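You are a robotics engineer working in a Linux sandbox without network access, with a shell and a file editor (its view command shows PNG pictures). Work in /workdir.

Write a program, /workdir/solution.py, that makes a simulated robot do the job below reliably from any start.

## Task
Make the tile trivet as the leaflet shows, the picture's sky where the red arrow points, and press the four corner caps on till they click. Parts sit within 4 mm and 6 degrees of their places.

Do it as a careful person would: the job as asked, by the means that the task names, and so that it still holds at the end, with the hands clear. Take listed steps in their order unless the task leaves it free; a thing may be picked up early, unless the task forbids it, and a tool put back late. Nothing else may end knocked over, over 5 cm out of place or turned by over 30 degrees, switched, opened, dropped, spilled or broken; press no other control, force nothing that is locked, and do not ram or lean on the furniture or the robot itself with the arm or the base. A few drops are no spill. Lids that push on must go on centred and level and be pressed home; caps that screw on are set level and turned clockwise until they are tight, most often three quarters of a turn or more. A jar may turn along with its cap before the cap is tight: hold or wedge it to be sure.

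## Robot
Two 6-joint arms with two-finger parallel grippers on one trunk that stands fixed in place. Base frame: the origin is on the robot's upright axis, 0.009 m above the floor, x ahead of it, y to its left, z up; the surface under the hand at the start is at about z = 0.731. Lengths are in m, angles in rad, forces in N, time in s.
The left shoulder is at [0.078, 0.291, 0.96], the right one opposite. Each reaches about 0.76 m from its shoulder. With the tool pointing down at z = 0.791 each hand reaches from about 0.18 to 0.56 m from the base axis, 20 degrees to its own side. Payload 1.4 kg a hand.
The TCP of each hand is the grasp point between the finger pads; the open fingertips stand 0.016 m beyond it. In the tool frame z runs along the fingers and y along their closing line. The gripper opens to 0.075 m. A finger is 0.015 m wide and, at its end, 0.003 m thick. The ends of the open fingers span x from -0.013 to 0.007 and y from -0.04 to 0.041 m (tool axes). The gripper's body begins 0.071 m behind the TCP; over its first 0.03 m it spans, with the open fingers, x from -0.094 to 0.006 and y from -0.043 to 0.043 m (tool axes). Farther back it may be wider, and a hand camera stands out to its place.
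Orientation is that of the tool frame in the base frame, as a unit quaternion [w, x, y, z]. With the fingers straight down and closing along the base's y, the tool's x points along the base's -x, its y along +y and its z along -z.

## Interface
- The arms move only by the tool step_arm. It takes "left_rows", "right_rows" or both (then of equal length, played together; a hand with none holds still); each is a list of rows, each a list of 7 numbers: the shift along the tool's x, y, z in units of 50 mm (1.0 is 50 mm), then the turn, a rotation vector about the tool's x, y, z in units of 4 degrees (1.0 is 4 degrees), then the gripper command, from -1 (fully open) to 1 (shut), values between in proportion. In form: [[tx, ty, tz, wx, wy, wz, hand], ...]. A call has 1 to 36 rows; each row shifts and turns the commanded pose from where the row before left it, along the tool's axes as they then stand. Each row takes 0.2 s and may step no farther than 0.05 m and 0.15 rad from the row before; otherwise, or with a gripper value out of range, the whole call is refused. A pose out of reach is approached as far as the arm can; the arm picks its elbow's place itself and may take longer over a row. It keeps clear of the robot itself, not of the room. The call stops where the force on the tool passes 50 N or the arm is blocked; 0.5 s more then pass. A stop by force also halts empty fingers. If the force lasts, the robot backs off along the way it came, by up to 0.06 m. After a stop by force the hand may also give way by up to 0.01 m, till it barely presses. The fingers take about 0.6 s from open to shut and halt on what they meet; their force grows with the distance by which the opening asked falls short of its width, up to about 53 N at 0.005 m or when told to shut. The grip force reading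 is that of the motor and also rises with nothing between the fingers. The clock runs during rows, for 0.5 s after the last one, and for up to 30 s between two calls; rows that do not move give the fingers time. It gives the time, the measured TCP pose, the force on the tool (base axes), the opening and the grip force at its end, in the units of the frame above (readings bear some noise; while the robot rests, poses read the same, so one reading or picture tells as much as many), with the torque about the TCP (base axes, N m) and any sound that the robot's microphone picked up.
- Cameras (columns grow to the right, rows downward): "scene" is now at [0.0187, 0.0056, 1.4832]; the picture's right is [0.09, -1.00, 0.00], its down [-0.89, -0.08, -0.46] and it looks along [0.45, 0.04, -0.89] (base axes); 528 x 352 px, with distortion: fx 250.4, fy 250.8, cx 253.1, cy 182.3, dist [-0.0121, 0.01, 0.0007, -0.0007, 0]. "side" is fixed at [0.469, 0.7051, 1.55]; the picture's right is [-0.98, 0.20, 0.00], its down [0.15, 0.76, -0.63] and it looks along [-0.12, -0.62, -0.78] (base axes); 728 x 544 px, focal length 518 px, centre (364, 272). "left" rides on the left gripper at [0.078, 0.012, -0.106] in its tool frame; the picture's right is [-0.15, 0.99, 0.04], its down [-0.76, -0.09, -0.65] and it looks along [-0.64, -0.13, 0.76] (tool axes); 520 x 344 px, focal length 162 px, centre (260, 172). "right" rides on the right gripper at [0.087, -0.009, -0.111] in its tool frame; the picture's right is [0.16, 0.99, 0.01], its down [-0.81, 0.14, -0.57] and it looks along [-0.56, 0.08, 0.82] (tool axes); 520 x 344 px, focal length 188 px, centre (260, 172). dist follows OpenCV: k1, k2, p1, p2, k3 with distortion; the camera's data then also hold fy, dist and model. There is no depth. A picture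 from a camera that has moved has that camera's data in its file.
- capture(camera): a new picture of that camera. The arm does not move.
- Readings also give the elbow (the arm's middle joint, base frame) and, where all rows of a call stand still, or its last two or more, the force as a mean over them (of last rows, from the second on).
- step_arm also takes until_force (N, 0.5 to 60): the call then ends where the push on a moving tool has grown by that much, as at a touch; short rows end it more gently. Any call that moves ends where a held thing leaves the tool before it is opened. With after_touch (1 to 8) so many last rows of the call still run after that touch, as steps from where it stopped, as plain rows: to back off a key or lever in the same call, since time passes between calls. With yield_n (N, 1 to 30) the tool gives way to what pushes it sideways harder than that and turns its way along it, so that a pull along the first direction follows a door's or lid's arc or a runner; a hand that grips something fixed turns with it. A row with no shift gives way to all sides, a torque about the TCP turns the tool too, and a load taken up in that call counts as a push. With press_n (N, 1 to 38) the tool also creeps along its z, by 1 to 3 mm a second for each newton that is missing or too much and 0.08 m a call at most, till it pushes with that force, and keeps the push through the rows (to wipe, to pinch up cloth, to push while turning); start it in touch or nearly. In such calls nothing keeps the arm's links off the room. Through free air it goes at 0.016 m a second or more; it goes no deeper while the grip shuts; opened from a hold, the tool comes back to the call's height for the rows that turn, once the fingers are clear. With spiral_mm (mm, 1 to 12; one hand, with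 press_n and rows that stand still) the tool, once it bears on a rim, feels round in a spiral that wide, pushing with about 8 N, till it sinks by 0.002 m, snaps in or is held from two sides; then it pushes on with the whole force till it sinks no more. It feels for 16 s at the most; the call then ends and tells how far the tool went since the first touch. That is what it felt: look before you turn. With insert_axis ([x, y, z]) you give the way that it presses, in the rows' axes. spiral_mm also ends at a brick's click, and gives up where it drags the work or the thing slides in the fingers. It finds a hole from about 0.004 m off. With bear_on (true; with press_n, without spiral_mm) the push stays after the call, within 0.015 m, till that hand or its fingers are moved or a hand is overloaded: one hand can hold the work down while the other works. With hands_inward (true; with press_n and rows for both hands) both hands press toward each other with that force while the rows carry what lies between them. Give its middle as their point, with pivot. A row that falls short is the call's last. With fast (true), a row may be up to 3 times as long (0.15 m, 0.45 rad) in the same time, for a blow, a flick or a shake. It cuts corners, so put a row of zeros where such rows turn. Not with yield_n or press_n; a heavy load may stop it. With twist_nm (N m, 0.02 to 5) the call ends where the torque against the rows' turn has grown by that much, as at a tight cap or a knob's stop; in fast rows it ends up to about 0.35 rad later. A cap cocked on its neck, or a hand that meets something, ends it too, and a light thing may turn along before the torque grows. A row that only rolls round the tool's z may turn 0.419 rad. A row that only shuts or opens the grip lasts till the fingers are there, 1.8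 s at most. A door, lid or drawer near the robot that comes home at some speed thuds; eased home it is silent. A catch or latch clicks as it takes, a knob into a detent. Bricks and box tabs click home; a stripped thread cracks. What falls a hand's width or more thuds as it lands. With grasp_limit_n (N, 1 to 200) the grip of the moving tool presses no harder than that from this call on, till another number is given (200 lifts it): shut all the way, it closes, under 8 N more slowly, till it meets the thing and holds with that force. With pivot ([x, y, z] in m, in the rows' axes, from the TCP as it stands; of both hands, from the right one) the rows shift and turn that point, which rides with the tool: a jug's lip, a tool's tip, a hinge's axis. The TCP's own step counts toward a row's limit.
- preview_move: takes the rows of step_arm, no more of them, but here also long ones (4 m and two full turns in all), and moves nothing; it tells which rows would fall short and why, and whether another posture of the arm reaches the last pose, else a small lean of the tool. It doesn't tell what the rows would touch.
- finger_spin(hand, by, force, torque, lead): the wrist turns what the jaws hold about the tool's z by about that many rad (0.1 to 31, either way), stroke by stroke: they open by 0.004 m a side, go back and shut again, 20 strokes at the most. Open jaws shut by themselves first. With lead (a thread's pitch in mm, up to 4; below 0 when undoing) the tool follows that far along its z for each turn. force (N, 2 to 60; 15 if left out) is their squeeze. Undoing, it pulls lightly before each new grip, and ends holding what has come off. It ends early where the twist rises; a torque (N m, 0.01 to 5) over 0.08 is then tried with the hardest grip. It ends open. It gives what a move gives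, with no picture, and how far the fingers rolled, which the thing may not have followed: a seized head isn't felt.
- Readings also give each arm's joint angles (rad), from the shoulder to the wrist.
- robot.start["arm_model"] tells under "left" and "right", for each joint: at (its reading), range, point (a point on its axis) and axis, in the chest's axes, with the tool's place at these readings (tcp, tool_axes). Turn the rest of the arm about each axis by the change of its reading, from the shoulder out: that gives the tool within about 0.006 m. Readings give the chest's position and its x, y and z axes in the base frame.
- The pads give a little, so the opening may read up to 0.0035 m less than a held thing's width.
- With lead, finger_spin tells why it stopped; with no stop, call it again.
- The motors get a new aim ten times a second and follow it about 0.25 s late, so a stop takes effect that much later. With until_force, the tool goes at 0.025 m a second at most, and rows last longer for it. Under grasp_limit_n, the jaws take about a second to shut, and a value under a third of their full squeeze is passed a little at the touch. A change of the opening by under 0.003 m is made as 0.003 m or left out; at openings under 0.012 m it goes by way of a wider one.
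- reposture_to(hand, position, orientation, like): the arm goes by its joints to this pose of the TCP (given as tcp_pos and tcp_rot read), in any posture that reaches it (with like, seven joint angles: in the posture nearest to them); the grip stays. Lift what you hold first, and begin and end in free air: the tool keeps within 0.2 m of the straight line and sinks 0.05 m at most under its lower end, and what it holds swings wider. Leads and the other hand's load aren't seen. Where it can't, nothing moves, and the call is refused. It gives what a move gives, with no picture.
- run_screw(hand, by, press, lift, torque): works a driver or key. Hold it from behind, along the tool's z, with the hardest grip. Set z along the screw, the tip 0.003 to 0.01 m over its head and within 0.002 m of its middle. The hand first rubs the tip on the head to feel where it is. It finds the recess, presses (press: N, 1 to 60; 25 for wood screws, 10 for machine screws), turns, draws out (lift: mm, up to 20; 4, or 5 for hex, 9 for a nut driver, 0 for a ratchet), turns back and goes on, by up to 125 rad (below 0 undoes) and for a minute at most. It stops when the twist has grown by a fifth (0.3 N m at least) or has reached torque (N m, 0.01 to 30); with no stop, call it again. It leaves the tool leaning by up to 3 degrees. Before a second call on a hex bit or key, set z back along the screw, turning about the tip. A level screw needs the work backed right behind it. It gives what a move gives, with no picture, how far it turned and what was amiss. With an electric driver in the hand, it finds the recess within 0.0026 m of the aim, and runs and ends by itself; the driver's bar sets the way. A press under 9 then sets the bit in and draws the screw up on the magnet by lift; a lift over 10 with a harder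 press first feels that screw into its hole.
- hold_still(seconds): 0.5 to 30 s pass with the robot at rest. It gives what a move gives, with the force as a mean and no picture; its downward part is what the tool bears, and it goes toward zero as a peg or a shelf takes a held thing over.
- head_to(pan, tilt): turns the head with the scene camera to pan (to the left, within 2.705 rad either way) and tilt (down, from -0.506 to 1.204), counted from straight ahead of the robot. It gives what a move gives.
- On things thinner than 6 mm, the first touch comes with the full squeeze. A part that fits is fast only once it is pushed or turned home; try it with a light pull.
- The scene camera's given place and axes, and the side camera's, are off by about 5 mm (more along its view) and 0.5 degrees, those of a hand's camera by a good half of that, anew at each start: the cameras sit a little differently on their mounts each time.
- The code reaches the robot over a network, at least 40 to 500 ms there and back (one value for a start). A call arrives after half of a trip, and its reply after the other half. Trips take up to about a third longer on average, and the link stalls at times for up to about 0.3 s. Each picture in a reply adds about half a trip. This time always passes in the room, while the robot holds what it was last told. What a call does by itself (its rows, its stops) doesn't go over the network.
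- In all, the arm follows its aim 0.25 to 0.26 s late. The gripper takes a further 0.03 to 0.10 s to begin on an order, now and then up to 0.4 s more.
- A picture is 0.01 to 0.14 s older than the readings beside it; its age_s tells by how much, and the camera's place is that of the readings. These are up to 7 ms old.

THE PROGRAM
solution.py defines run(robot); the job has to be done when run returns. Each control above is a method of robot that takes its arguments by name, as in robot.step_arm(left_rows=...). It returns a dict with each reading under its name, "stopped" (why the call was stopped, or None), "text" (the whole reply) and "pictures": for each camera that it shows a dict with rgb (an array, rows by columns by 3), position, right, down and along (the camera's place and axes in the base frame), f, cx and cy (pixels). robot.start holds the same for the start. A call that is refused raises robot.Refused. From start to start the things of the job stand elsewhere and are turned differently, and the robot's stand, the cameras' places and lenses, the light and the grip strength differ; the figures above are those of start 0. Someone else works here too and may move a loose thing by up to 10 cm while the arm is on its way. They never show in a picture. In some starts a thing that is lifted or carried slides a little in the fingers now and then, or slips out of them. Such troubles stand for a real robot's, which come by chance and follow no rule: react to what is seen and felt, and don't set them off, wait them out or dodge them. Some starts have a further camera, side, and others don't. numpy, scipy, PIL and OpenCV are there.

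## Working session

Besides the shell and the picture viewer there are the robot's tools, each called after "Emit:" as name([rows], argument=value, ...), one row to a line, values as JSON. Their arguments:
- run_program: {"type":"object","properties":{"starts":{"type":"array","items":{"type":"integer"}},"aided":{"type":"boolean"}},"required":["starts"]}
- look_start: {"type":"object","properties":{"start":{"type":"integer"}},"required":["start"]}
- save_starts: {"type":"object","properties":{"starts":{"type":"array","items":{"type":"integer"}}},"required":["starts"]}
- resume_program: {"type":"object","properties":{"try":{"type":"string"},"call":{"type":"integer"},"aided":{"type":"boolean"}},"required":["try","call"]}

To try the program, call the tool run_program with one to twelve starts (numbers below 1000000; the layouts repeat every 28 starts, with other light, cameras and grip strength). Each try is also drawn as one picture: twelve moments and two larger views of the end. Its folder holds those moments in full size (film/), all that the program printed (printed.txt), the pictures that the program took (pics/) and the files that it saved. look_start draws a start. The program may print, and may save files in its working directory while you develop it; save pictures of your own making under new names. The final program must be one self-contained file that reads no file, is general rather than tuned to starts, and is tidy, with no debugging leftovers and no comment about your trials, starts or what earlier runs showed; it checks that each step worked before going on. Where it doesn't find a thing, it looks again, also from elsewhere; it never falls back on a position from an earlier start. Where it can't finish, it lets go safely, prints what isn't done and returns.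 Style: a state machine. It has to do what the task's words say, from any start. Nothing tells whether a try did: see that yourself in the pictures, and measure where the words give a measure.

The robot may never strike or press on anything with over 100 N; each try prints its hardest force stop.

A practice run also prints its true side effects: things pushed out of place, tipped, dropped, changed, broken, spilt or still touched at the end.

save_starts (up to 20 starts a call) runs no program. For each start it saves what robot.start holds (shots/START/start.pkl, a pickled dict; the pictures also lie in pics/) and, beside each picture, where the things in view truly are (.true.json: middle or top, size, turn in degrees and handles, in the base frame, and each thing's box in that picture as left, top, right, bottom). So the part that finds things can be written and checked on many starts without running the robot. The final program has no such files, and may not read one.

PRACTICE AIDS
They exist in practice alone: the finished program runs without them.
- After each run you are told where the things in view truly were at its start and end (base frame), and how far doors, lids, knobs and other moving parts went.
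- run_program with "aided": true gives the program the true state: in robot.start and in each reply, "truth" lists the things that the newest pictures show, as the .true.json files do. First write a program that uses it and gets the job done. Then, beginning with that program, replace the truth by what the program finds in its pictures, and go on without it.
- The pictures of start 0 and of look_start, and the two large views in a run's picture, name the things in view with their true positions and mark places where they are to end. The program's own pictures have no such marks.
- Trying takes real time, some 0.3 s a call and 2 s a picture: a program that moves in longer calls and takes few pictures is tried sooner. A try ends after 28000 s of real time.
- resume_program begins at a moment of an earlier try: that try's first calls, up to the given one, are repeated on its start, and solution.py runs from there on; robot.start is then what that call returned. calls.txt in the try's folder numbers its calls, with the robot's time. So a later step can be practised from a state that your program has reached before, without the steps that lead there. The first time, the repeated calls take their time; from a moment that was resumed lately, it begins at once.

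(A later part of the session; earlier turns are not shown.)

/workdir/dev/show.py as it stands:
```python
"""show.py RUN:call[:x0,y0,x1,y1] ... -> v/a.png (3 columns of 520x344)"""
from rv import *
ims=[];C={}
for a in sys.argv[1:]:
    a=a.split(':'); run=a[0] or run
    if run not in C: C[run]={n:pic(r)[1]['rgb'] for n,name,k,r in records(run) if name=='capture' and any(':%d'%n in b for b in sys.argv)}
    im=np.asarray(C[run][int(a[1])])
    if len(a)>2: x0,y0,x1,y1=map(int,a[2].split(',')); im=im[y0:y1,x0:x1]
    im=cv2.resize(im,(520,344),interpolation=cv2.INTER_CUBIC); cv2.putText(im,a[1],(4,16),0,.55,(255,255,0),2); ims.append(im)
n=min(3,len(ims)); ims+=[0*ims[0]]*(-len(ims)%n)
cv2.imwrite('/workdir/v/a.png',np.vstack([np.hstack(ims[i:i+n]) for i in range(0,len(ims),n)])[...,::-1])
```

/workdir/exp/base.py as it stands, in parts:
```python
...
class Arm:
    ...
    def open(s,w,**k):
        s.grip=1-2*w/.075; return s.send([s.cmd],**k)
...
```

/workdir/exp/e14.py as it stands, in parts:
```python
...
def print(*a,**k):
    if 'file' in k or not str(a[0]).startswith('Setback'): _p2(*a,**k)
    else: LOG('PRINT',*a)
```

View /workdir/v/a.png

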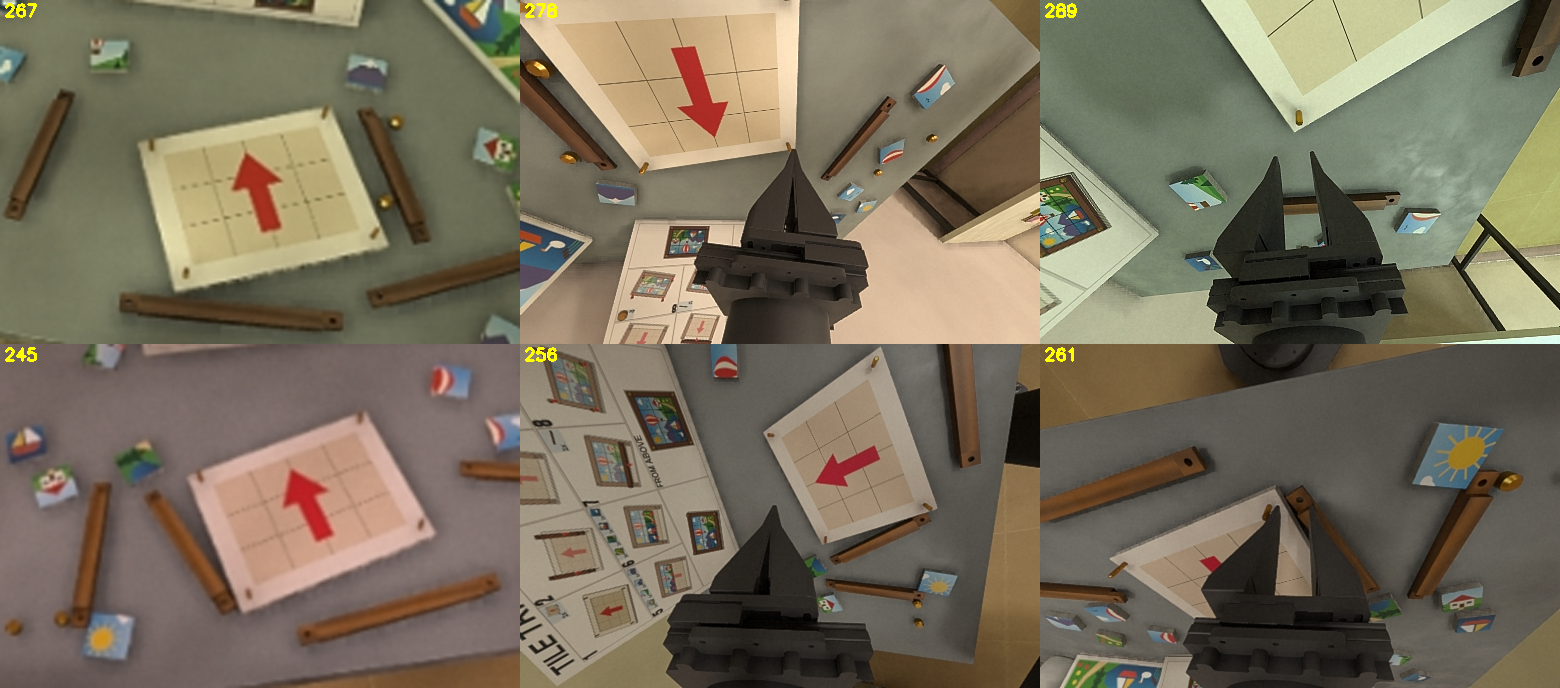

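```bash
cd /workdir/dev && python show.py 040_start1037:311:110,110,310,242 :325 :368:110,110,310,242 :441 :493:110,110,310,242 :496
```

```text
(no output)
```

View /workdir/v/a.png

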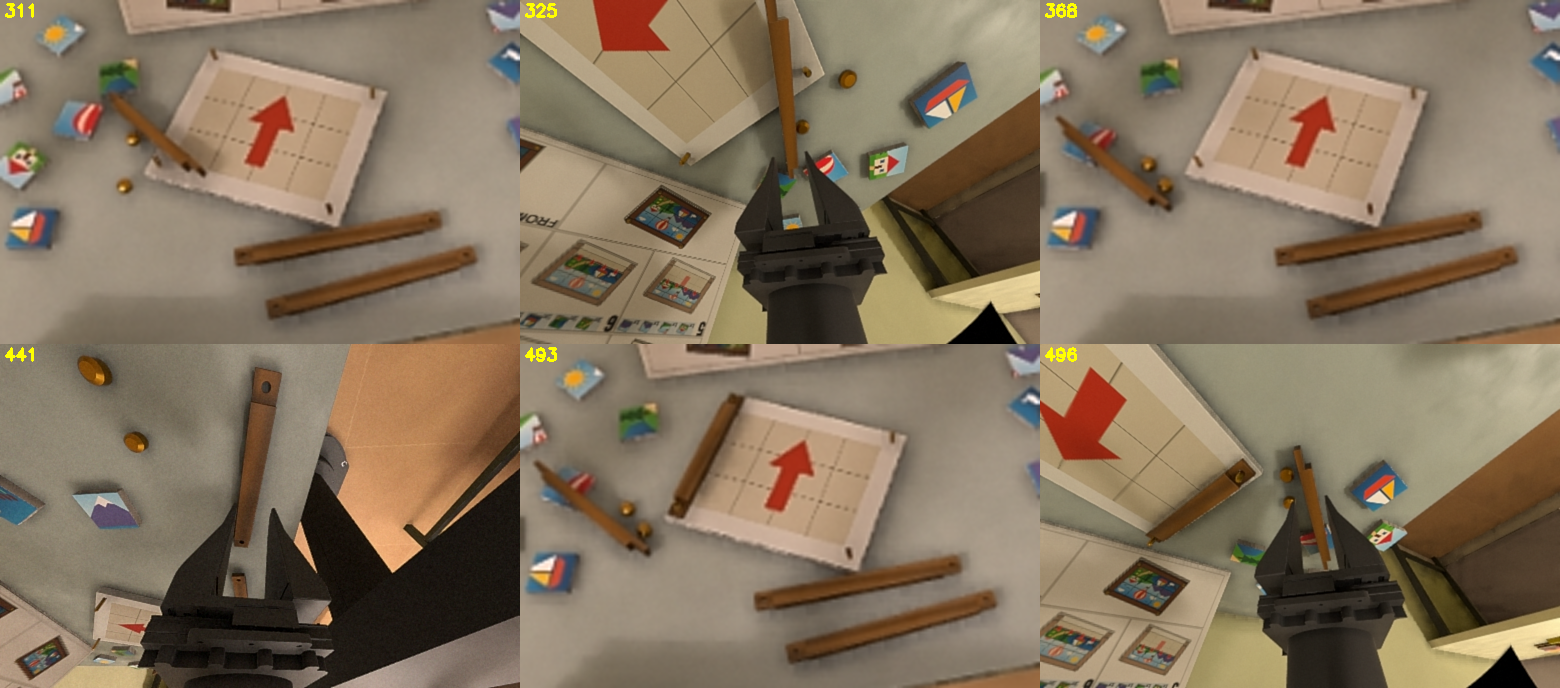

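```bash
cd /workdir && ./lg 040_start1067 145 156; ./lg 040_start1067 249 262; echo; ./lg 037_start1075 149 182 | grep -v "fit \|search"
```

```text
145 fit tile [1.1 -0.1 0.2 0 -0.2 -0.1] 0.79
145 fit tile [0.2 -0.1 0.2 0 -0.2 0] 0.74
145 put_down
145 travel left [560.1 284.7 798.3] [-0.1 1.1 0.8 1.2 0 -1.5]
147 go [0.2 -0.3 -0.1] left [0.3 0 1] [-0.3 0.1 -0.1]
148 go [0.3 0 -40] left [1.2 -0.5 -6.1] [-0.3 0 0]
148 PRINT Setback: something lies under the tile 1 of row 2
148 STATE recover short rail t=255 real=270
149 go [0 0 30] left [-1.3 0.3 7.6] [0.6 0.1 0]
150 go [-1.3 0.3 7.6] left [-1.3 0.4 -4.9] [0.4 0.1 -0.1]
150 put_down
150 travel left [537.7 284.1 798.3] [-0.1 1.1 0.9 1.2 0 -0.9]
152 go [0.7 -0.6 3.4] left [-0.6 -0.6 -1.7] [-0.1 -0.1 0.1]
153 go [-0.6 -0.6 -42.7] left [-0.5 -0.6 -1.3] [0.2 0.1 0.3]
153 touch_down
154 nudge [0 0 -6] -> [-1.3 0.1 -4.2] [0.2 0.1 0] [0 0.3 3.8]
155 nudge [0 0 -2] -> [0 0 -0.1] [0 0 0] [1.2 0.2 2.6]
155 let_go
156 grip 53.7 53.7 [-0.1 0.2 -1.9]
249 fit rail [0.3 0.4 0.2 0 0.1 -0.3] 0.86
249 fit rail [0.3 -0.6 0.3 0 0.1 -0.3] 0.86
249 put_down
249 travel left [518.8 400.6 795.6] [0.1 1.1 1 1.1 0 -0.9]
251 go [1.2 -1.9 -2.1] left [1.4 -0.7 1.8] [-0.2 -0.1 0.3]
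252 go [1.4 -0.7 -39.2] left [4.8 3.7 -8.2] [-0.9 -0.5 -0.6]
252 PRINT Setback: something lies under the short rail
252 STATE recover short rail t=422 real=406
253 go [0 0 30] left [-6.4 -0.6 8] [1.1 0.9 0.2]
254 go [-6.4 -0.6 8] left [-1.3 -1.3 -2.2] [0.6 -0.1 0.1]
254 put_down
254 travel left [518.8 420.6 795.6] [0.2 1.1 0.9 1.1 0 -1]
256 go [2.5 -1.7 0.6] left [-1.3 -1.1 -0.3] [-0.1 0.2 0.2]
257 go [-1.3 -1.1 -41.3] left [-1 2.5 -1.2] [0.3 0.1 -0.5]
257 touch_down
258 nudge [0 0 -6] -> [-0.4 0.2 -3.9] [0 0.1 0.1] [1 0.3 0.4]
259 nudge [0 0 -2] -> [0.3 -0.3 -0.3] [0.1 0 -0.1] [0.3 -0.1 0]
259 let_go
260 grip 27.0 26.9 [-0.2 0.2 -1.4]
261 go [0 0 25] left [0.1 -0.4 4.9] [0.2 -0.2 0.2]
261 STATE survey short rail t=432 real=415
261 travel left [200 560 976] [1.1 0.3 1.6 1.3 0 0]

149 grip 0.0 19.6 [-0.1 -0.5 -0.1]
150 go [0 0 20] left [-0.2 0.6 0.6] [-0.1 -0.1 0]
151 put_down
151 travel right [340 -340.7 792.4] [0 0.3 2.3 0.6 0 1.8]
153 go [-0.5 -1.5 -0.5] left [-0.1 1.7 -1.7] [-0.3 -0.1 -0.1]
154 go [-0.1 1.7 -42.7] left [2.4 -0.7 1] [0.5 0.1 0.3]
154 touch_down
155 nudge [0 0 -5] -> [0.9 0.3 -2] [0.2 0.1 -0.1] [-1 -0.7 5.1]
156 nudge [0 0 -2] -> [0.3 0 -0.1] [0 0 0] [-1.5 -1.5 9.2]
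156 let_go
157 !! stopped in row 1 (right hand): the force on the tool passed its limit at 50 N (the readings are from after the stop); the commanded pose is now the measured one []
157 PRINT Setback: stopped in row 1 (right hand): the force on the tool passed its limit at 50 N (the readings are from after the stop); the commanded pose is now the measured one
157 STATE recover short rail t=255 real=443
158 go [0 0 30] left [1.3 -0.1 1.3] [0 0 0]
158 put_down
158 travel right [359.8 -340.7 792.4] [0 0.4 2.1 0.7 0 1.5]
160 go [-1 -0.6 0.7] left [-0.9 0.9 -0.3] [0 -0.3 -0.4]
161 go [-0.9 0.9 -41.3] left [1.1 0.1 -8] [0 0 -0.2]
161 PRINT Setback: something lies under the long rail
161 STATE recover short rail t=260 real=446
162 go [0 0 30] left [0 -0.5 7.7] [0.3 0.1 0.4]
163 go [0 -0.5 7.7] left [-1.6 0 -1.4] [-0.8 0 -0.1]
163 put_down
163 travel right [359.8 -380.7 792.4] [-0.1 0.4 2.1 0.7 0 1.6]
165 go [2.8 0.9 1.2] left [-0.5 1.6 -0.1] [0 -0.1 -0.1]
166 go [-0.5 1.6 -41.1] left [-1.5 -0.8 -7.8] [-0.2 -0.4 -0.2]
166 PRINT Setback: something lies under the long rail
166 STATE recover short rail t=266 real=450
167 go [0 0 30] left [1 -0.5 7] [0.2 0.1 0.3]
168 go [1 -0.5 7] left [-1.4 -0.9 0.1] [-0.3 0 0.3]
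168 put_down
168 travel right [360.2 -419.3 792.4] [-0.5 0.5 1.9 0.8 0 -1.1]
170 go [2 0.1 -0.9] left [0.8 1.8 -0.4] [0 0.1 -0.3]
171 go [0.8 1.8 -41.4] left [-1.3 -0.5 1] [-0.1 -0.1 0.1]
171 touch_down
172 nudge [0 0 -5] -> [-0.2 0.1 -4.9] [0 0 0] [0.8 -0.6 0.4]
173 nudge [0 0 -2] -> [0.1 0.4 -0.3] [0 0 -0.2] [-1.2 0 3.2]
173 let_go
174 grip 37.3 37.3 [-3.4 0.3 0.5]
175 go [0 0 25] left [-2.4 0.8 4] [0.6 0.1 -0.1]
175 STATE survey short rail t=282 real=461
175 travel right [200 -560 976] [-1.1 0.3 1.5 1.4 0 -0.1]
177 go [1.7 -0.6 0.1] left [1 0.4 0.4] [0 0 -0.1]
178 FOUND 1 0.68 long rail 337,-338,0 -75 0.89
178 STATE plan short rail t=285 real=470
178 STATE move_board short rail t=285 real=479
178 STATE move -147.66 left board [502.6 -65.8] -104 -> [448.8 -114.3] -76 tilt -0.0
178 tow
178 travel left [447.2 61 798.6] [-0.6 0.9 1.3 1 0 -1.2]
180 go [2.3 1 2.1] left [-0.9 0.4 -0.1] [0 -0.3 -0.4]
182 go [-0.1 0.6 -8.1] left [-0.1 0.4 -1.7] [0.1 0 -0.2]
```

```bash
cd /workdir && ./lg 040_start1075 149 162 | grep -v "fit \|search"; echo; ./lg 040_start1037 158 240 | grep -v "search" | cut -c1-110 | sed -n '14,62p'
```

```text
149 put_down
149 travel right [340 -340.3 794.7] [0 0.3 2.3 0.7 0 1.8]
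151 go [-1.5 -0.7 -2] left [0.9 0.6 -0.4] [0.1 -0.1 -0.2]
152 go [0.9 0.6 -41.4] left [0.8 0.5 1.1] [0.7 0.2 -0.2]
152 touch_down
153 nudge [0 0 -4.9] -> [1.5 -0.1 -1.5] [0.2 0.1 -0.3] [-1 -0.4 2]
154 nudge [0 0 -2] -> [1.1 -0.4 0.1] [0.3 0.2 0] [-0.2 0.3 4.8]
154 let_go
155 grip 28.6 28.5 [-2.5 0.2 -4.3]
156 go [0 0 25] left [-0.4 -0.1 1.8] [-0.9 -0.2 0]
156 STATE survey short rail t=251 real=272
156 travel right [200 -560 976] [-1.1 0.3 1.5 1.4 0 -0.1]
158 go [-0.5 -1.3 -1.1] left [-0.3 0.3 -1] [0.2 0.3 -0.2]
159 STATE plan short rail t=258 real=277
159 STATE move_board short rail t=258 real=281
159 STATE move -147.65 left board [502.3 -65.7] -104 -> [448.6 -114.2] -76 tilt -0.0
159 tow
159 travel left [446.9 61.2 799.1] [-0.6 0.9 1.3 1 0 -1.2]
161 go [0.1 1 -1.1] left [0.1 0.7 -1.1] [0.2 0.3 -0.1]

166 let_go
167 grip 35.2 35.2 [-3.4 0.9 0.7]
168 go [0 0 25] left [-2.7 0.8 3.8] [-0.6 0.3 0.2]
168 STATE survey short rail t=283 real=278
168 travel left [200 560 976] [1.1 0.3 1.5 1.3 0 0]
170 go [1.9 1.9 1.9] left [0 -1.4 -2.1] [-0.1 0.3 -0.1]
171 fit board [1.4 -1.5 0 0 0 0] 0.83
171 FOUND 1 0.68 short rail 384,296,0 -50 0.77; cap none
171 STATE look_around short rail t=286 real=286
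177 FOUND 3 0.68 cap none
177 view_board
178 grip 0.0 0.0 [0.1 0.2 -0.4]
179 travel left [474.8 174.6 889.4] [-0.4 0.8 1.1 1.2 0.3 0]
181 go [-1.1 1.8 -2.7] left [1.3 -0.3 1.1] [0.1 -0.5 -0.3]
182 fit board [0.6 -0.4 -0.3 0 -0.1 -0.1] 0.97
182 STATE plan short rail t=302 real=295
182 STATE move_over short rail t=302 real=297
182 STATE move 4.81 left cap [403.1 265.5] 0 -> [340 260] 180 tilt -0.0
182 pick
182 travel left [403.1 265.5 816.2] [0 0.5 1.8 0.7 0 1]
184 go [-1.7 -1.2 -0.1] left [0.1 -1.4 0.3] [0.1 0.3 0.1]
185 fit board [0.3 0.6 0 0.1 0.1 0] 0.87
186 go [-3.4 4.2 -28.1] left [-0.8 1.5 -0.9] [0 -0.3 0]
187 fit board [-0.2 0.2 -0.7 0.1 0 -0.6] 0.89
188 go [20.9 -24.5 -0.9] left [2.9 0.2 1.6] [0.2 0.3 -0.1]
189 fit board [0.2 0.4 -0.6 0 0 -0.5] 0.95
190 go [0.1 -0.4 -15.1] left [-2.3 1.5 -10] [-0.5 -0.1 -0.3]
191 go [-2.3 1.5 -10] left [-2.1 1.1 -9.3] [-0.4 -0.1 -0.3]
192 go [-2.1 1.1 -9.3] left [-2.4 1.2 -8.7] [-0.5 0 -0.2]
192 PRINT Setback: something is in the hand's way
192 STATE recover short rail t=315 real=307
192 let_go
193 grip 31.0 31.0 [-1.3 -0.4 2.9]
194 go [0 0 25] left [-0.4 -1.2 25.8] [0 0.2 0.4]
195 go [-0.4 -1.2 25.8] left [4 -1.3 5.2] [0.6 -0.2 0.5]
196 go [4 -1.3 5.2] left [0.8 0.8 1] [0.3 0 -0.2]
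196 STATE survey short rail t=321 real=312
196 travel left [200 560 976] [1.1 0.3 1.5 1.3 0 0]
198 go [1.3 -0.8 -1.6] left [1 0.2 -1.2] [0.1 0.2 0]
199 fit board [1.5 -1.5 0 0 0 0] 0.83
199 STATE plan short rail t=325 real=316
199 STATE move_over short rail t=325 real=318
199 STATE move 4.84 left cap [418.5 244.6] 0 -> [340 240] 180 tilt -0.0
199 pick
199 travel left [418.5 244.6 816.2] [0 0.5 1.9 0.7 0 1.8]
201 go [1 3 -1.7] left [0.3 1.1 -0.7] [0 0 -0.2]
202 fit board [0.6 0.7 -1 0.1 0.1 0.1] 0.95
203 go [16.2 -21.2 -29.1] left [0.2 -3.1 1.1] [0.1 0.1 0]
204 fit board [-0.2 -0.7 -0.9 0.1 0.1 -0.5] 0.98
```

```bash
cd /workdir && python - <<'E'
import glob,re,collections,numpy as np
D=collections.defaultdict(list)
for f in sorted(glob.glob('runs/03[27]*/log.txt')):
    L=open(f).read().split('\n'); ctx=None; F=0
    for i,l in enumerate(L):
        w=l.split()
        if len(w)==2 and w[1] in('put_down','fit_rail','lay_tile','press_cap','tow'): ctx=w[1]
        if len(w)>2 and w[1] in('nudge','press'): F=float(re.findall(r'\[([^\]]*)\]',l)[-1].split()[2])
        if len(w)==2 and w[1]=='let_go' and ' grip ' in L[i+1] and 'STATE' not in L[i-1]:
            D[ctx].append([float(x) for x in re.findall(r'\[([^\]]*)\]',L[i+1])[0].split()]+[F])
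for k,v in D.items():
    v=np.array(v); print(k,len(v),'dz',np.percentile(v[:,2],[0,5,50,95]),'F',np.percentile(v[:,3],[5,50,95,100]),'xy',np.percentile(np.hypot(v[:,0],v[:,1]),[50,95,100]).round(1))
E
./lg 037_start1078 1040 1090 | grep -v "fit \|search" | cut -c1-120; ./lg 037_start1078 1040 1300 'STATE  |PRINT'
```

```text
fit_rail 98 dz [-6.9   -4.13  -0.85   0.645] F [0.385 1.7   4.475 7.6  ] xy [1.2 2.7 3. ]
put_down 208 dz [-7.2   -3.665 -0.95   0.5  ] F [ 0.   2.2  5.1 23.6] xy [0.7 2.4 8.7]
lay_tile 288 dz [-5.3 -3.3 -0.9  0.2] F [0.335 1.9   4.1   5.7  ] xy [1.5 4.8 7. ]
press_cap 93 dz [-3.2  -1.56  0.    1.48] F [-2.92 -0.3   1.88  2.7 ] xy [0.5 1.8 3.5]
tow 31 dz [-1.9 -1.2  0.   1.3] F [-0.75  0.3   1.4   2.  ] xy [2.4 5.2 7.1]
1040 go [0 0 20] left [1.7 0 2] [0.5 -0.2 0]
1041 travel right [336.9 12.1 810.2] [0.8 0.6 1.7 0.7 0 -1.9]
1043 go [0.4 0.3 2.1] left [0.7 -0.5 -1.1] [0 0.2 0.3]
1043 fit_rail
1043 thread
1043 align
1044 offset [5.7 3.3 21.3 5.7 4.9 19.1]
1044 offset [5.7 3.3 21.3 5.7 4.9 19.1]
1045 go [-5.7 3.8 -20.6] left [-0.7 -1.1 -1] [0.4 -0.2 0]
1045 offset [-0.8 1.2 1.2 -0.8 1.3 0.6]
1046 go [-0.6 -0.9 -0.8] left [1.2 0.9 1] [-0.3 0.2 0.2]
1047 offset [0.9 -0.7 1.5 0.9 -0.5 -0.5]
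1047 offset [0.9 -0.7 1.5 0.9 -0.5 -0.5]
1048 go [0.1 1.2 -0.8] left [-0.8 -0.1 -0.2] [0.1 -0.3 -0.6]
1048 offset [0.1 1.5 0.6 0.1 -0.6 -0.6]
1049 go [-0.6 -0.1 -0.1] left [-0.1 -0.2 0.5] [0.2 0.3 0]
1050 offset [-0.4 2.2 -0.6 -0.4 2.1 -2.2]
1050 offset [-0.4 2.2 -0.6 -0.4 2.1 -2.2]
1051 go [-1.9 -1.1 1.2] left [-0.5 0 0.7] [-0.1 -0.4 0.1]
1051 offset [0 0.4 -0.2 0 0.6 -1.7]
1052 go [-0.4 0 0.6] left [0 0.6 -1.2] [0.1 0.2 -0.1]
1053 offset [0.4 -1.3 0.8 0.4 -1.7 2]
1053 offset [0.4 -1.3 0.8 0.4 -1.7 2]
1054 go [0.8 0.5 -0.7] left [0.1 -0.6 -1.8] [0.1 0.1 0.2]
1054 offset [-0.4 -0.6 2 -0.4 -0.1 2.7]
1055 go [0.3 -0.1 -1.1] left [1 0.4 2.1] [-0.4 0.3 0.2]
1055 offset [-0.1 -1.8 -1.4 -0.1 -0.6 0]
1056 go [0.7 0.1 0.5] left [0 -0.8 -0.2] [0.1 -0.1 0]
1056 offset [-0.9 -0.6 -0.4 -0.9 -0.1 -0.2]
1057 go [0.3 -0.3 0.2] left [-0.4 0.6 0.3] [0 0 -0.1]
1058 offset [-0.2 1.4 -0.7 -0.2 1.4 -1.3]
1058 offset [-0.2 1.4 -0.7 -0.2 1.4 -1.3]
1059 go [-0.8 -0.4 0.6] left [-0.8 0.5 0] [0.3 -0.1 -0.4]
1059 offset [0.7 1.7 -0.2 0.7 0.2 -0.7]
1060 go [-0.7 0.1 0.2] left [1 1 -0.6] [-0.5 0.1 0.2]
1060 offset [0.9 -0.9 0.4 0.9 -0.7 0.4]
1061 go [0.2 0.6 -0.2] left [-0.8 -0.5 -0.3] [0.2 -0.1 -0.1]
1061 offset [0.3 0.7 0.6 0.3 0.4 0.3]
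1062 offset [-0.2 -2.5 2.9 -0.2 -1.4 1.4]
1062 offset [-0.2 -2.5 2.9 -0.2 -1.4 1.4]
1063 go [1.2 0.5 -1.4] left [0.3 0.2 -0.1] [0.3 0.3 -0.1]
1063 offset [0.1 -1.1 0.8 0.1 -1.2 1.5]
1064 go [0.6 0.3 -0.5] left [1.5 -0.2 1] [-0.2 -0.1 0.1]
1064 offset [-0.7 -2.1 -0.5 -0.7 -1.7 -0.5]
1065 go [1 0 0.3] left [-1.4 -1.1 0] [0.2 -0.1 0.1]
1065 offset [-0.9 0.6 0 -0.9 1.1 -0.6]
1066 go [-0.2 -0.6 0.1] left [-1 0.3 -0.1] [0.1 -0.1 0.1]
1067 offset [0.7 5.4 -2.1 0.7 4.1 -2.2]
1067 offset [0.7 5.4 -2.1 0.7 4.1 -2.2]
1068 go [-2.9 -0.7 1.3] left [-0.1 0.4 0.6] [-0.1 0.2 -0.3]
1068 offset [0.8 2.4 -1.7 0.8 0.8 -1]
1069 go [-1 0 0.7] left [-0.1 0 -0.4] [0 -0.1 0.2]
1069 offset [0.4 1 -0.3 0.4 1 -0.4]
1070 go [-0.6 0 0.2] left [0 -1 -0.5] [0.1 -0.1 0.1]
1070 offset [-0.7 0.7 0.4 -0.7 1.1 0.2]
1071 go [-0.3 -0.5 -0.2] left [0.1 -0.2 0.1] [0 0 0]
1072 offset [0 -3.2 0 0 -3.3 2.5]
1072 offset [0 -3.2 0 0 -3.3 2.5]
1073 go [1.9 0.6 -0.5] left [2 1.1 -0.1] [-0.1 -0.2 -0.1]
1073 offset [0.2 -3.5 0.4 0.2 -3.8 0.6]
1074 go [1.6 0.8 -0.2] left [-1.4 0.3 -0.5] [0.1 -0.1 -0.1]
1074 offset [0.8 -0.4 0.8 0.8 -1.1 0.6]
1075 go [0.1 0.5 -0.4] left [-0.1 0.3 0.6] [0 0 -0.1]
1075 offset [0.8 -0.1 -0.2 0.8 -0.8 -0.3]
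1076 go [0 0.4 0.1] left [0.2 0.5 0.2] [0 0 -0.1]
1077 offset [0.3 2.6 0.3 0.2 2.6 -3.1]
1077 offset [0.3 2.6 0.3 0.2 2.6 -3.1]
1078 go [-1.6 -0.3 0.5] left [-0.2 -1.1 0.5] [0 0.4 0.1]
1078 offset [-0.7 1.4 -1 -0.7 2 -0.6]
1079 go [-0.6 -0.6 0.4] left [-0.3 -0.6 -0.6] [0.2 -0.1 0.1]
1079 offset [-0.8 1.2 0.2 -0.8 1.9 0.1]
1080 go [-0.5 -0.6 -0.1] left [0.4 0.5 0] [0 0 0.1]
1080 offset [-0.1 -0.1 0.1 -0.1 0.5 0.2]
1081 offset [0.1 -2.6 0.2 0.1 -2.9 1.8]
1081 offset [0.1 -2.6 0.2 0.1 -2.9 1.8]
1082 go [1.6 0.6 -0.4] left [1.5 -0.9 -0.9] [0 -0.4 0.2]
1082 offset [-1.4 -2.3 1.5 -1.4 -1.8 0.6]
1083 go [1.3 -0.2 -0.6] left [-0.1 1 0.5] [-0.1 0.3 0]
1083 offset [0.4 -1.4 -0.1 0.4 -1.3 0.5]
1084 go [0.6 0.4 -0.1] left [0 -0.2 0.7] [-0.1 0.1 0]
1084 offset [0 -0.6 -0.8 0 -0.5 -0.2]
1084 PRINT Setback: the long rail does not come to rest over its place
1084 STATE recover long rail t=1508 real=1663
1085 go [0 0 30] left [-0.6 0.1 1.4] [0.2 -0.1 -0.1]
1085 put_down
1085 travel right [369.6 -182 805.5] [0.3 0.5 1.9 0.6 0 -0.8]
1087 go [-0.8 0.3 -2.4] left [1.6 -0.3 -0.2] [0 -0.3 0.2]
1088 go [1.6 -0.3 -41.2] left [-1.4 -1.3 -0.3] [0.4 0 0]
1088 touch_down
1089 nudge [0 0 -6] -> [-0.2 -1.3 -5.8] [0 0 0.1] [-1 -0.1 0.3]
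1090 nudge [0 0 -2] -> [0.1 -0.2 -0.5] [0 0.1 0.1] [-1.2 -0.5 1.6]
1090 let_go
1084 PRINT Setback: the long rail does not come to rest over its place
1160 PRINT Setback: the long rail does not come to rest over its place
1229 PRINT Setback: the long rail does not come to rest over its place
```

```bash
cd /workdir && ./lg 037_start1078 1044 1084 'fit |search' | cut -c1-120 | uniq | head -50; ./lg 037_start1078 1084 1340 'STATE move |PRINT|thread|stir|GAP'; cd dev; cat t31.py; python t31.py 037_start1078 1044 1084
```

```text
1044 fit rail [0.2 0.2 0.1 0.1 0.3 0.1] 0.93
1044 fit board [0.2 0.4 -1.1 0 -0.5 0] 0.96
1047 fit rail [0.3 0 0.1 0.1 0.6 0] 0.94
1047 fit rail [-0.6 0.1 0.1 0.1 0.5 0] 0.93
1047 fit board [-0.6 1 -2.1 0.1 -0.6 0.8] 0.9
1050 fit rail [-0.6 0 -0.1 0.1 0.5 0.1] 1.0
1050 fit board [-0.2 0.4 -0.4 0.3 -0.7 0] 0.75
1050 search board [-2 0 0] 0.72
1050 fit board [0.3 1.2 -0.9 0.2 -0.7 0] 0.77
1053 fit rail [-0.3 -0.1 0.4 0 0.4 0.5] 0.8
1053 fit rail [0 0.1 -0.2 0 -0.1 0] 0.94
1053 fit board [0.3 1.8 -1.5 0.1 -0.6 0] 0.73
1053 search board [0 0 0] 0.72
1053 fit board [0.3 1.8 -1.5 0.1 -0.6 0] 0.73
1058 fit rail [-0.1 0.9 0.1 0 0.1 0] 0.98
1058 fit rail [-0.2 0 0 0 0.2 0] 0.98
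1058 fit board [0.4 1 -0.7 0.2 -0.6 0] 0.83
1062 fit rail [-0.3 0.1 0.4 0 0.4 0.3] 0.82
1062 fit board [0.1 2.6 -2.1 0.1 -0.5 0] 0.92
1067 fit rail [0.5 -0.4 -0.3 0 -0.3 -0.4] 0.96
1067 fit board [-0.1 0.7 -0.2 0.2 -0.7 0.1] 0.84
1072 fit rail [0.3 -0.1 -0.3 0 -0.5 -0.1] 0.93
1072 fit board [-0.3 0.6 -2 0.1 -0.5 0] 0.93
1077 fit rail [-0.6 0.2 0.1 0.1 0.7 0.1] 0.97
1077 fit board [0 1.5 -0.6 0.2 -1.1 0] 0.69
1077 search board [-2 -2 0] 0.72
1077 fit board [0.5 0.5 -0.7 0.2 -0.7 -0.6] 0.79
1081 fit rail [0.1 -0.2 -0.3 0 -0.2 -0.2] 0.95
1081 fit board [-0.2 2.7 -2 0.1 -0.5 0.1] 0.81
1084 PRINT Setback: the long rail does not come to rest over its place
1103 STATE move 0.2 right long rail [401.2 -200.2] -30 -> [350.1 -20.6] -68 tilt -0.0
1119 thread
1160 PRINT Setback: the long rail does not come to rest over its place
1179 STATE move 0.2 right long rail [400.1 -199.5] -30 -> [350.1 -20.6] -68 tilt -0.0
1190 thread
1229 PRINT Setback: the long rail does not come to rest over its place
1248 STATE move 0.2 right long rail [400 -200.9] -30 -> [350.1 -20.5] -68 tilt -0.0
1261 thread
1283 GAP right 1.42
1286 STATE move 0.0 left cap [294 278] 0 -> [456.4 132.4] -68 tilt -0.0
1339 STATE move 0.0 right cap [410 -298] 0 -> [533.2 -54.8] -68 tilt -0.0
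from t19 import *
run=sys.argv[1]; a,b=int(sys.argv[2]),int(sys.argv[3])
looks={l[0]:l for l in stream(run,'looks.pkl')}; last={}
H,T=job(run,a); arms={x.side:x for x in H.arms}
for f in stream(run,'fits.pkl'):
    if a<=f[0]<=b and f[0] in looks: last[f[0],f[1]]=f
for (c,k),f in last.items():
    if k=='board':
        l=looks[c]; r=[g for (cc,kk),g in last.items() if cc==c and kk!='board']
        print(c,np.round(origin(f[6])/MM,1),round(heading(f[6])/DEG,1),'hand',np.round(origin(l[3])/MM,1),np.round(arms[l[1]].joints_for(l[3]),2), r and np.round(r[0][6][2,:2]/DEG,1))
1044 [416.7  13.  754.6] -67.7 hand [336.3  12.6 811.2] [ 0.77  0.6   1.72  0.68  0.01 -1.89] [-0.1  0. ]
1047 [416.   13.4 753.7] -67.5 hand [329.6  15.8 789.9] [ 0.79  0.64  1.75  0.62  0.01 -1.92] [ 0.1 -0.2]
1050 [414.3  12.9 754.9] -67.5 hand [329.9  17.2 788.6] [ 0.8   0.64  1.75  0.62 -0.01 -1.93] [0.3 0.4]
1053 [414.7  12.7 754.2] -67.5 hand [328.1  15.5 790.9] [ 0.8   0.63  1.75  0.63 -0.02 -1.94] [0.9 0.3]
1058 [414.4  12.2 755.1] -67.6 hand [329.5  16.  789.3] [ 0.8   0.64  1.74  0.63 -0.01 -1.93] [0.4 0.1]
1062 [416.8  13.1 753.6] -67.6 hand [328.8  15.3 790.7] [ 0.8   0.64  1.75  0.63 -0.01 -1.93] [0.1 0.2]
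1067 [413.3  11.7 755.6] -67.5 hand [332.1  16.3 788.3] [ 0.79  0.65  1.74  0.63 -0.02 -1.93] [0.7 0.3]
1072 [416.5  13.4 753.8] -67.5 hand [327.3  15.8 790.5] [ 0.8   0.64  1.75  0.63 -0.02 -1.93] [1.2 0.3]
1077 [413.8  12.2 755.1] -67.6 hand [330.3  15.9 789.3] [ 0.79  0.64  1.75  0.63 -0.   -1.92] [-0.2  0.2]
1081 [416.2  13.5 753.8] -67.5 hand [327.7  15.5 790.3] [ 0.8   0.64  1.75  0.64 -0.02 -1.93] [0.9 0.3]
```

```bash
cd /workdir; ./lg 037_start1037 88 93 | cut -c1-110; ./lg 037_start1037 200 360 'STATE move |PRINT|thread|stir|GAP|touch_down|nudge \[0 0 -(15|[0-9]\.|[0-9]\])' | cut -c1-110; echo; ./lg 037_start1069 270 400 'STATE move |PRINT|thread|stir|GAP' | cut -c1-110;  ./lg 037_start1004 1470 1600 'STATE move |PRINT|press [1-9][0-9]|snap' | cut -c1-110
```

```text
88 STATE survey short rail t=112 real=172
89 fit board [1.5 -3 0 0 0 0] 0.88
89 FOUND 1 0.68 t1r1 626,458,0 -33 0.91; t2r1 590,-374,0 144 0.96; t3r1 483,402,0 87 0.96; t4r1 664,-300,0 29 
89 STATE plan short rail t=112 real=274
89 STATE feel_board short rail t=112 real=274
89 travel right [458.2 19.1 803.2] [0.6 1 1 1 0 -1.9]
91 go [0.6 -1.8 0.7] left [-0.1 -0.8 0.6] [0 0.1 0.1]
92 fit board [0.9 0.4 0.3 -0.1 -0.1 -0.4] 0.39
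92 search board [30 -28 -12] 0.25
92 fit board [-0.2 -0.4 0.4 0 -0.2 -0.3] 0.2
92 search board [60 -28 0] 0.91
92 fit board [0.8 0.6 0.6 0 0 -0.3] 1.0
92 PRINT Setback: the board is not where it was
92 STATE recover short rail t=161 real=293
92 let_go
93 grip 6.0 6.0 [-0.5 -0.5 -0.8]
205 thread
210 nudge [0 0 -15] -> [0.6 0.3 -12.3] [0 -0.5 0] [0.4 0.3 0.1]
210 touch_down
211 nudge [0 0 -15.3] -> [0.2 -0.3 -13.8] [0.1 0 0] [1.7 0 1.5]
212 nudge [0 0 -2] -> [-0.2 0 -0.3] [0 0.1 0] [0.4 -0.6 0.8]
223 GAP right -0.77
226 STATE move 0.3 left long rail [561.1 200.5] -60 -> [495.4 67.4] -62 tilt -0.0
241 thread
252 nudge [0 0 -15] -> [0.5 -0.3 -6.6] [-0.1 -0.2 0] [-0.5 -0.1 3.3]
253 stir 4.0 [0.3 0.1 -6.7]
253 touch_down
254 nudge [0 0 -7.6] -> [-0.1 0.5 -1.6] [-0.1 0.1 0.1] [-1.2 0.6 2.7]
255 nudge [0 0 -2] -> [0.1 -0.1 -0.2] [0 0 -0.1] [-2 1.7 2.7]
266 GAP left 3.61
277 GAP left 6.59
289 GAP left 0.75
298 GAP left 4.66
298 PRINT Setback: the rail does not go all the way down
303 STATE move 4.82 left long rail [497.1 67.7] -62 -> [540 140] -60 tilt -10.0
322 touch_down
323 nudge [0 0 -3.5] -> [2.6 -1 -1.2] [-0.4 -0.5 0] [-1.3 0.7 1]
324 nudge [0 0 -2] -> [1 -0.5 0] [-0.1 -0.2 0] [1.6 -1.5 1.6]
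329 STATE move 0.46 left long rail [542.1 139.9] -60 -> [495.4 67.4] -62 tilt -0.0
340 thread
356 nudge [0 0 -15] -> [-0.7 0.9 -8.6] [-0.1 -0.1 0.1] [-2.5 1.3 1.1]
357 stir 4.0 [0.5 0.1 -4.5]
357 touch_down
358 nudge [0 0 -8.4] -> [0.2 -0.1 -6.8] [-0.1 -0.2 0] [0.2 0.7 0.7]
359 nudge [0 0 -2] -> [0.4 0.1 0.4] [-0.2 0 -0.1] [2.2 -0.3 0.6]

276 GAP right -0.26
279 STATE move 0.12 left short rail [378 178] 87 -> [367.3 -30] -151 tilt -0.0
291 thread
303 stir 4.0 [1.5 -0.2 0.4]
304 stir 7.0 [0.6 -1 0.4]
305 stir 10.0 [-2 2.2 -0.8]
306 stir 13.0 [6.3 -7.3 -5]
320 GAP left -8.63
328 GAP left -4.56
336 GAP left -10.19
345 GAP left -7.97
345 PRINT Setback: the rail does not go all the way down
350 STATE move 4.48 left short rail [376.5 -39.6] -151 -> [340 80] 180 tilt -0.0
371 STATE move 0.12 left short rail [337.7 81.5] -180 -> [366.6 -29.7] 29 tilt -0.0
384 thread
1481 press 10 [-0.9 -0.6 -4.7] [0.3 0 0] [-0.1 0.3 9.8] 13.3 False
1482 press 15 [-0.2 -0.6 -0.9] [0.1 -0.2 -0.1] [-1.7 0.8 13.7] 13.3 False
1483 press 20 [-0.4 -0.2 -0.9] [0.1 -0.2 0.1] [-0.4 0.9 19.9] 13.3 False
1484 press 25 [-2.1 -1.9 -1.9] [0.2 -0.1 0] [0 0.4 25.2] 13.3 False
1485 press 30 [-1.6 -1.4 -4.4] [0.4 -0.2 -0.1] [-0.1 1.1 28.9] 13.3 False
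1486 press 35 [0.1 -0.7 -0.9] [0.2 -0.3 -0.1] [-1.6 1 32.8] 13.3 False
1487 press 40 [-0.3 -0.4 -0.8] [0.1 -0.1 0] [-0.3 0.6 37.6] 13.3 False
1488 press 45 [-0.1 -0.3 -0.7] [0.1 -0.1 0.1] [-0.3 0.1 41.6] 13.3 False
1497 press 10 [-8 -12.6 -16.9] [2.9 -2.3 -0.4] [0 -0.3 5.9] 0.0 False
1498 press 15 [0.4 0.1 -0.7] [-0.2 0 0.1] [0.9 0.1 11.5] 0.0 False
1499 press 20 [-9.4 -14.6 -24] [3.2 -2.4 -0.1] [0.2 -0.5 9.5] 0.0 False
1500 press 25 [0.5 0.5 -0.5] [-0.1 -0.1 0.1] [-0.4 -1.3 10] 0.0 False
1501 press 30 [-0.2 -0.1 -0.9] [0 -0.2 -0.1] [-1.1 -1.5 16.3] 0.0 False
1502 press 35 [-0.1 -0.4 -0.5] [0 -0.2 0] [-0.2 0.4 21.4] 0.0 False
1503 press 40 [-0.3 -0.1 -0.5] [0.2 0 0] [0 -0.7 25.9] 0.0 False
1504 press 45 [-2.4 -2.1 -3.4] [0.8 -0.2 -0.1] [-0.3 -0.3 29.9] 0.0 False
1516 press 10 [-5.9 -13.2 -15.6] [2.8 -2.6 0] [0.6 -0.7 2.6] 0.0 False
1517 press 15 [0.3 -0.1 -1] [0.1 -0.2 -0.1] [-0.4 -0.5 8.3] 0.0 False
1518 press 20 [-0.3 -0.2 -1.1] [0 0 0.1] [0.8 0.3 13] 0.0 False
1519 press 25 [-0.3 -0.2 -0.7] [0.2 -0.1 0] [1.6 0.5 19.5] 0.0 False
1520 press 30 [-0.7 -0.6 -1.1] [0.2 -0.1 -0.3] [-1 -0.7 24.5] 0.0 False
1521 press 35 [-2.6 -2 -3.3] [0 0 -0.1] [0.5 -0.3 29.1] 0.0 False
1522 press 40 [-0.9 -0.9 -2.9] [0.6 -0.3 0] [-0.3 -0.1 32.3] 0.0 False
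1523 press 45 [-0.2 -0.2 -0.5] [0 -0.3 0] [-0.4 -2.2 36.7] 0.0 False
1525 PRINT Setback: the cap does not click
1530 STATE move 4.14 left cap [347 -17.8] -88 -> [340 -80] 90 tilt -0.0
1533 PRINT Setback: the hand does not get over the cap
1538 STATE move 4.14 left cap [344.1 -10.1] 0 -> [280 -20] 0 tilt -0.0
1569 STATE move 0.31 right cap [280.1 -20.7] 0 -> [258.9 -33.8] -171 tilt -45.0
```

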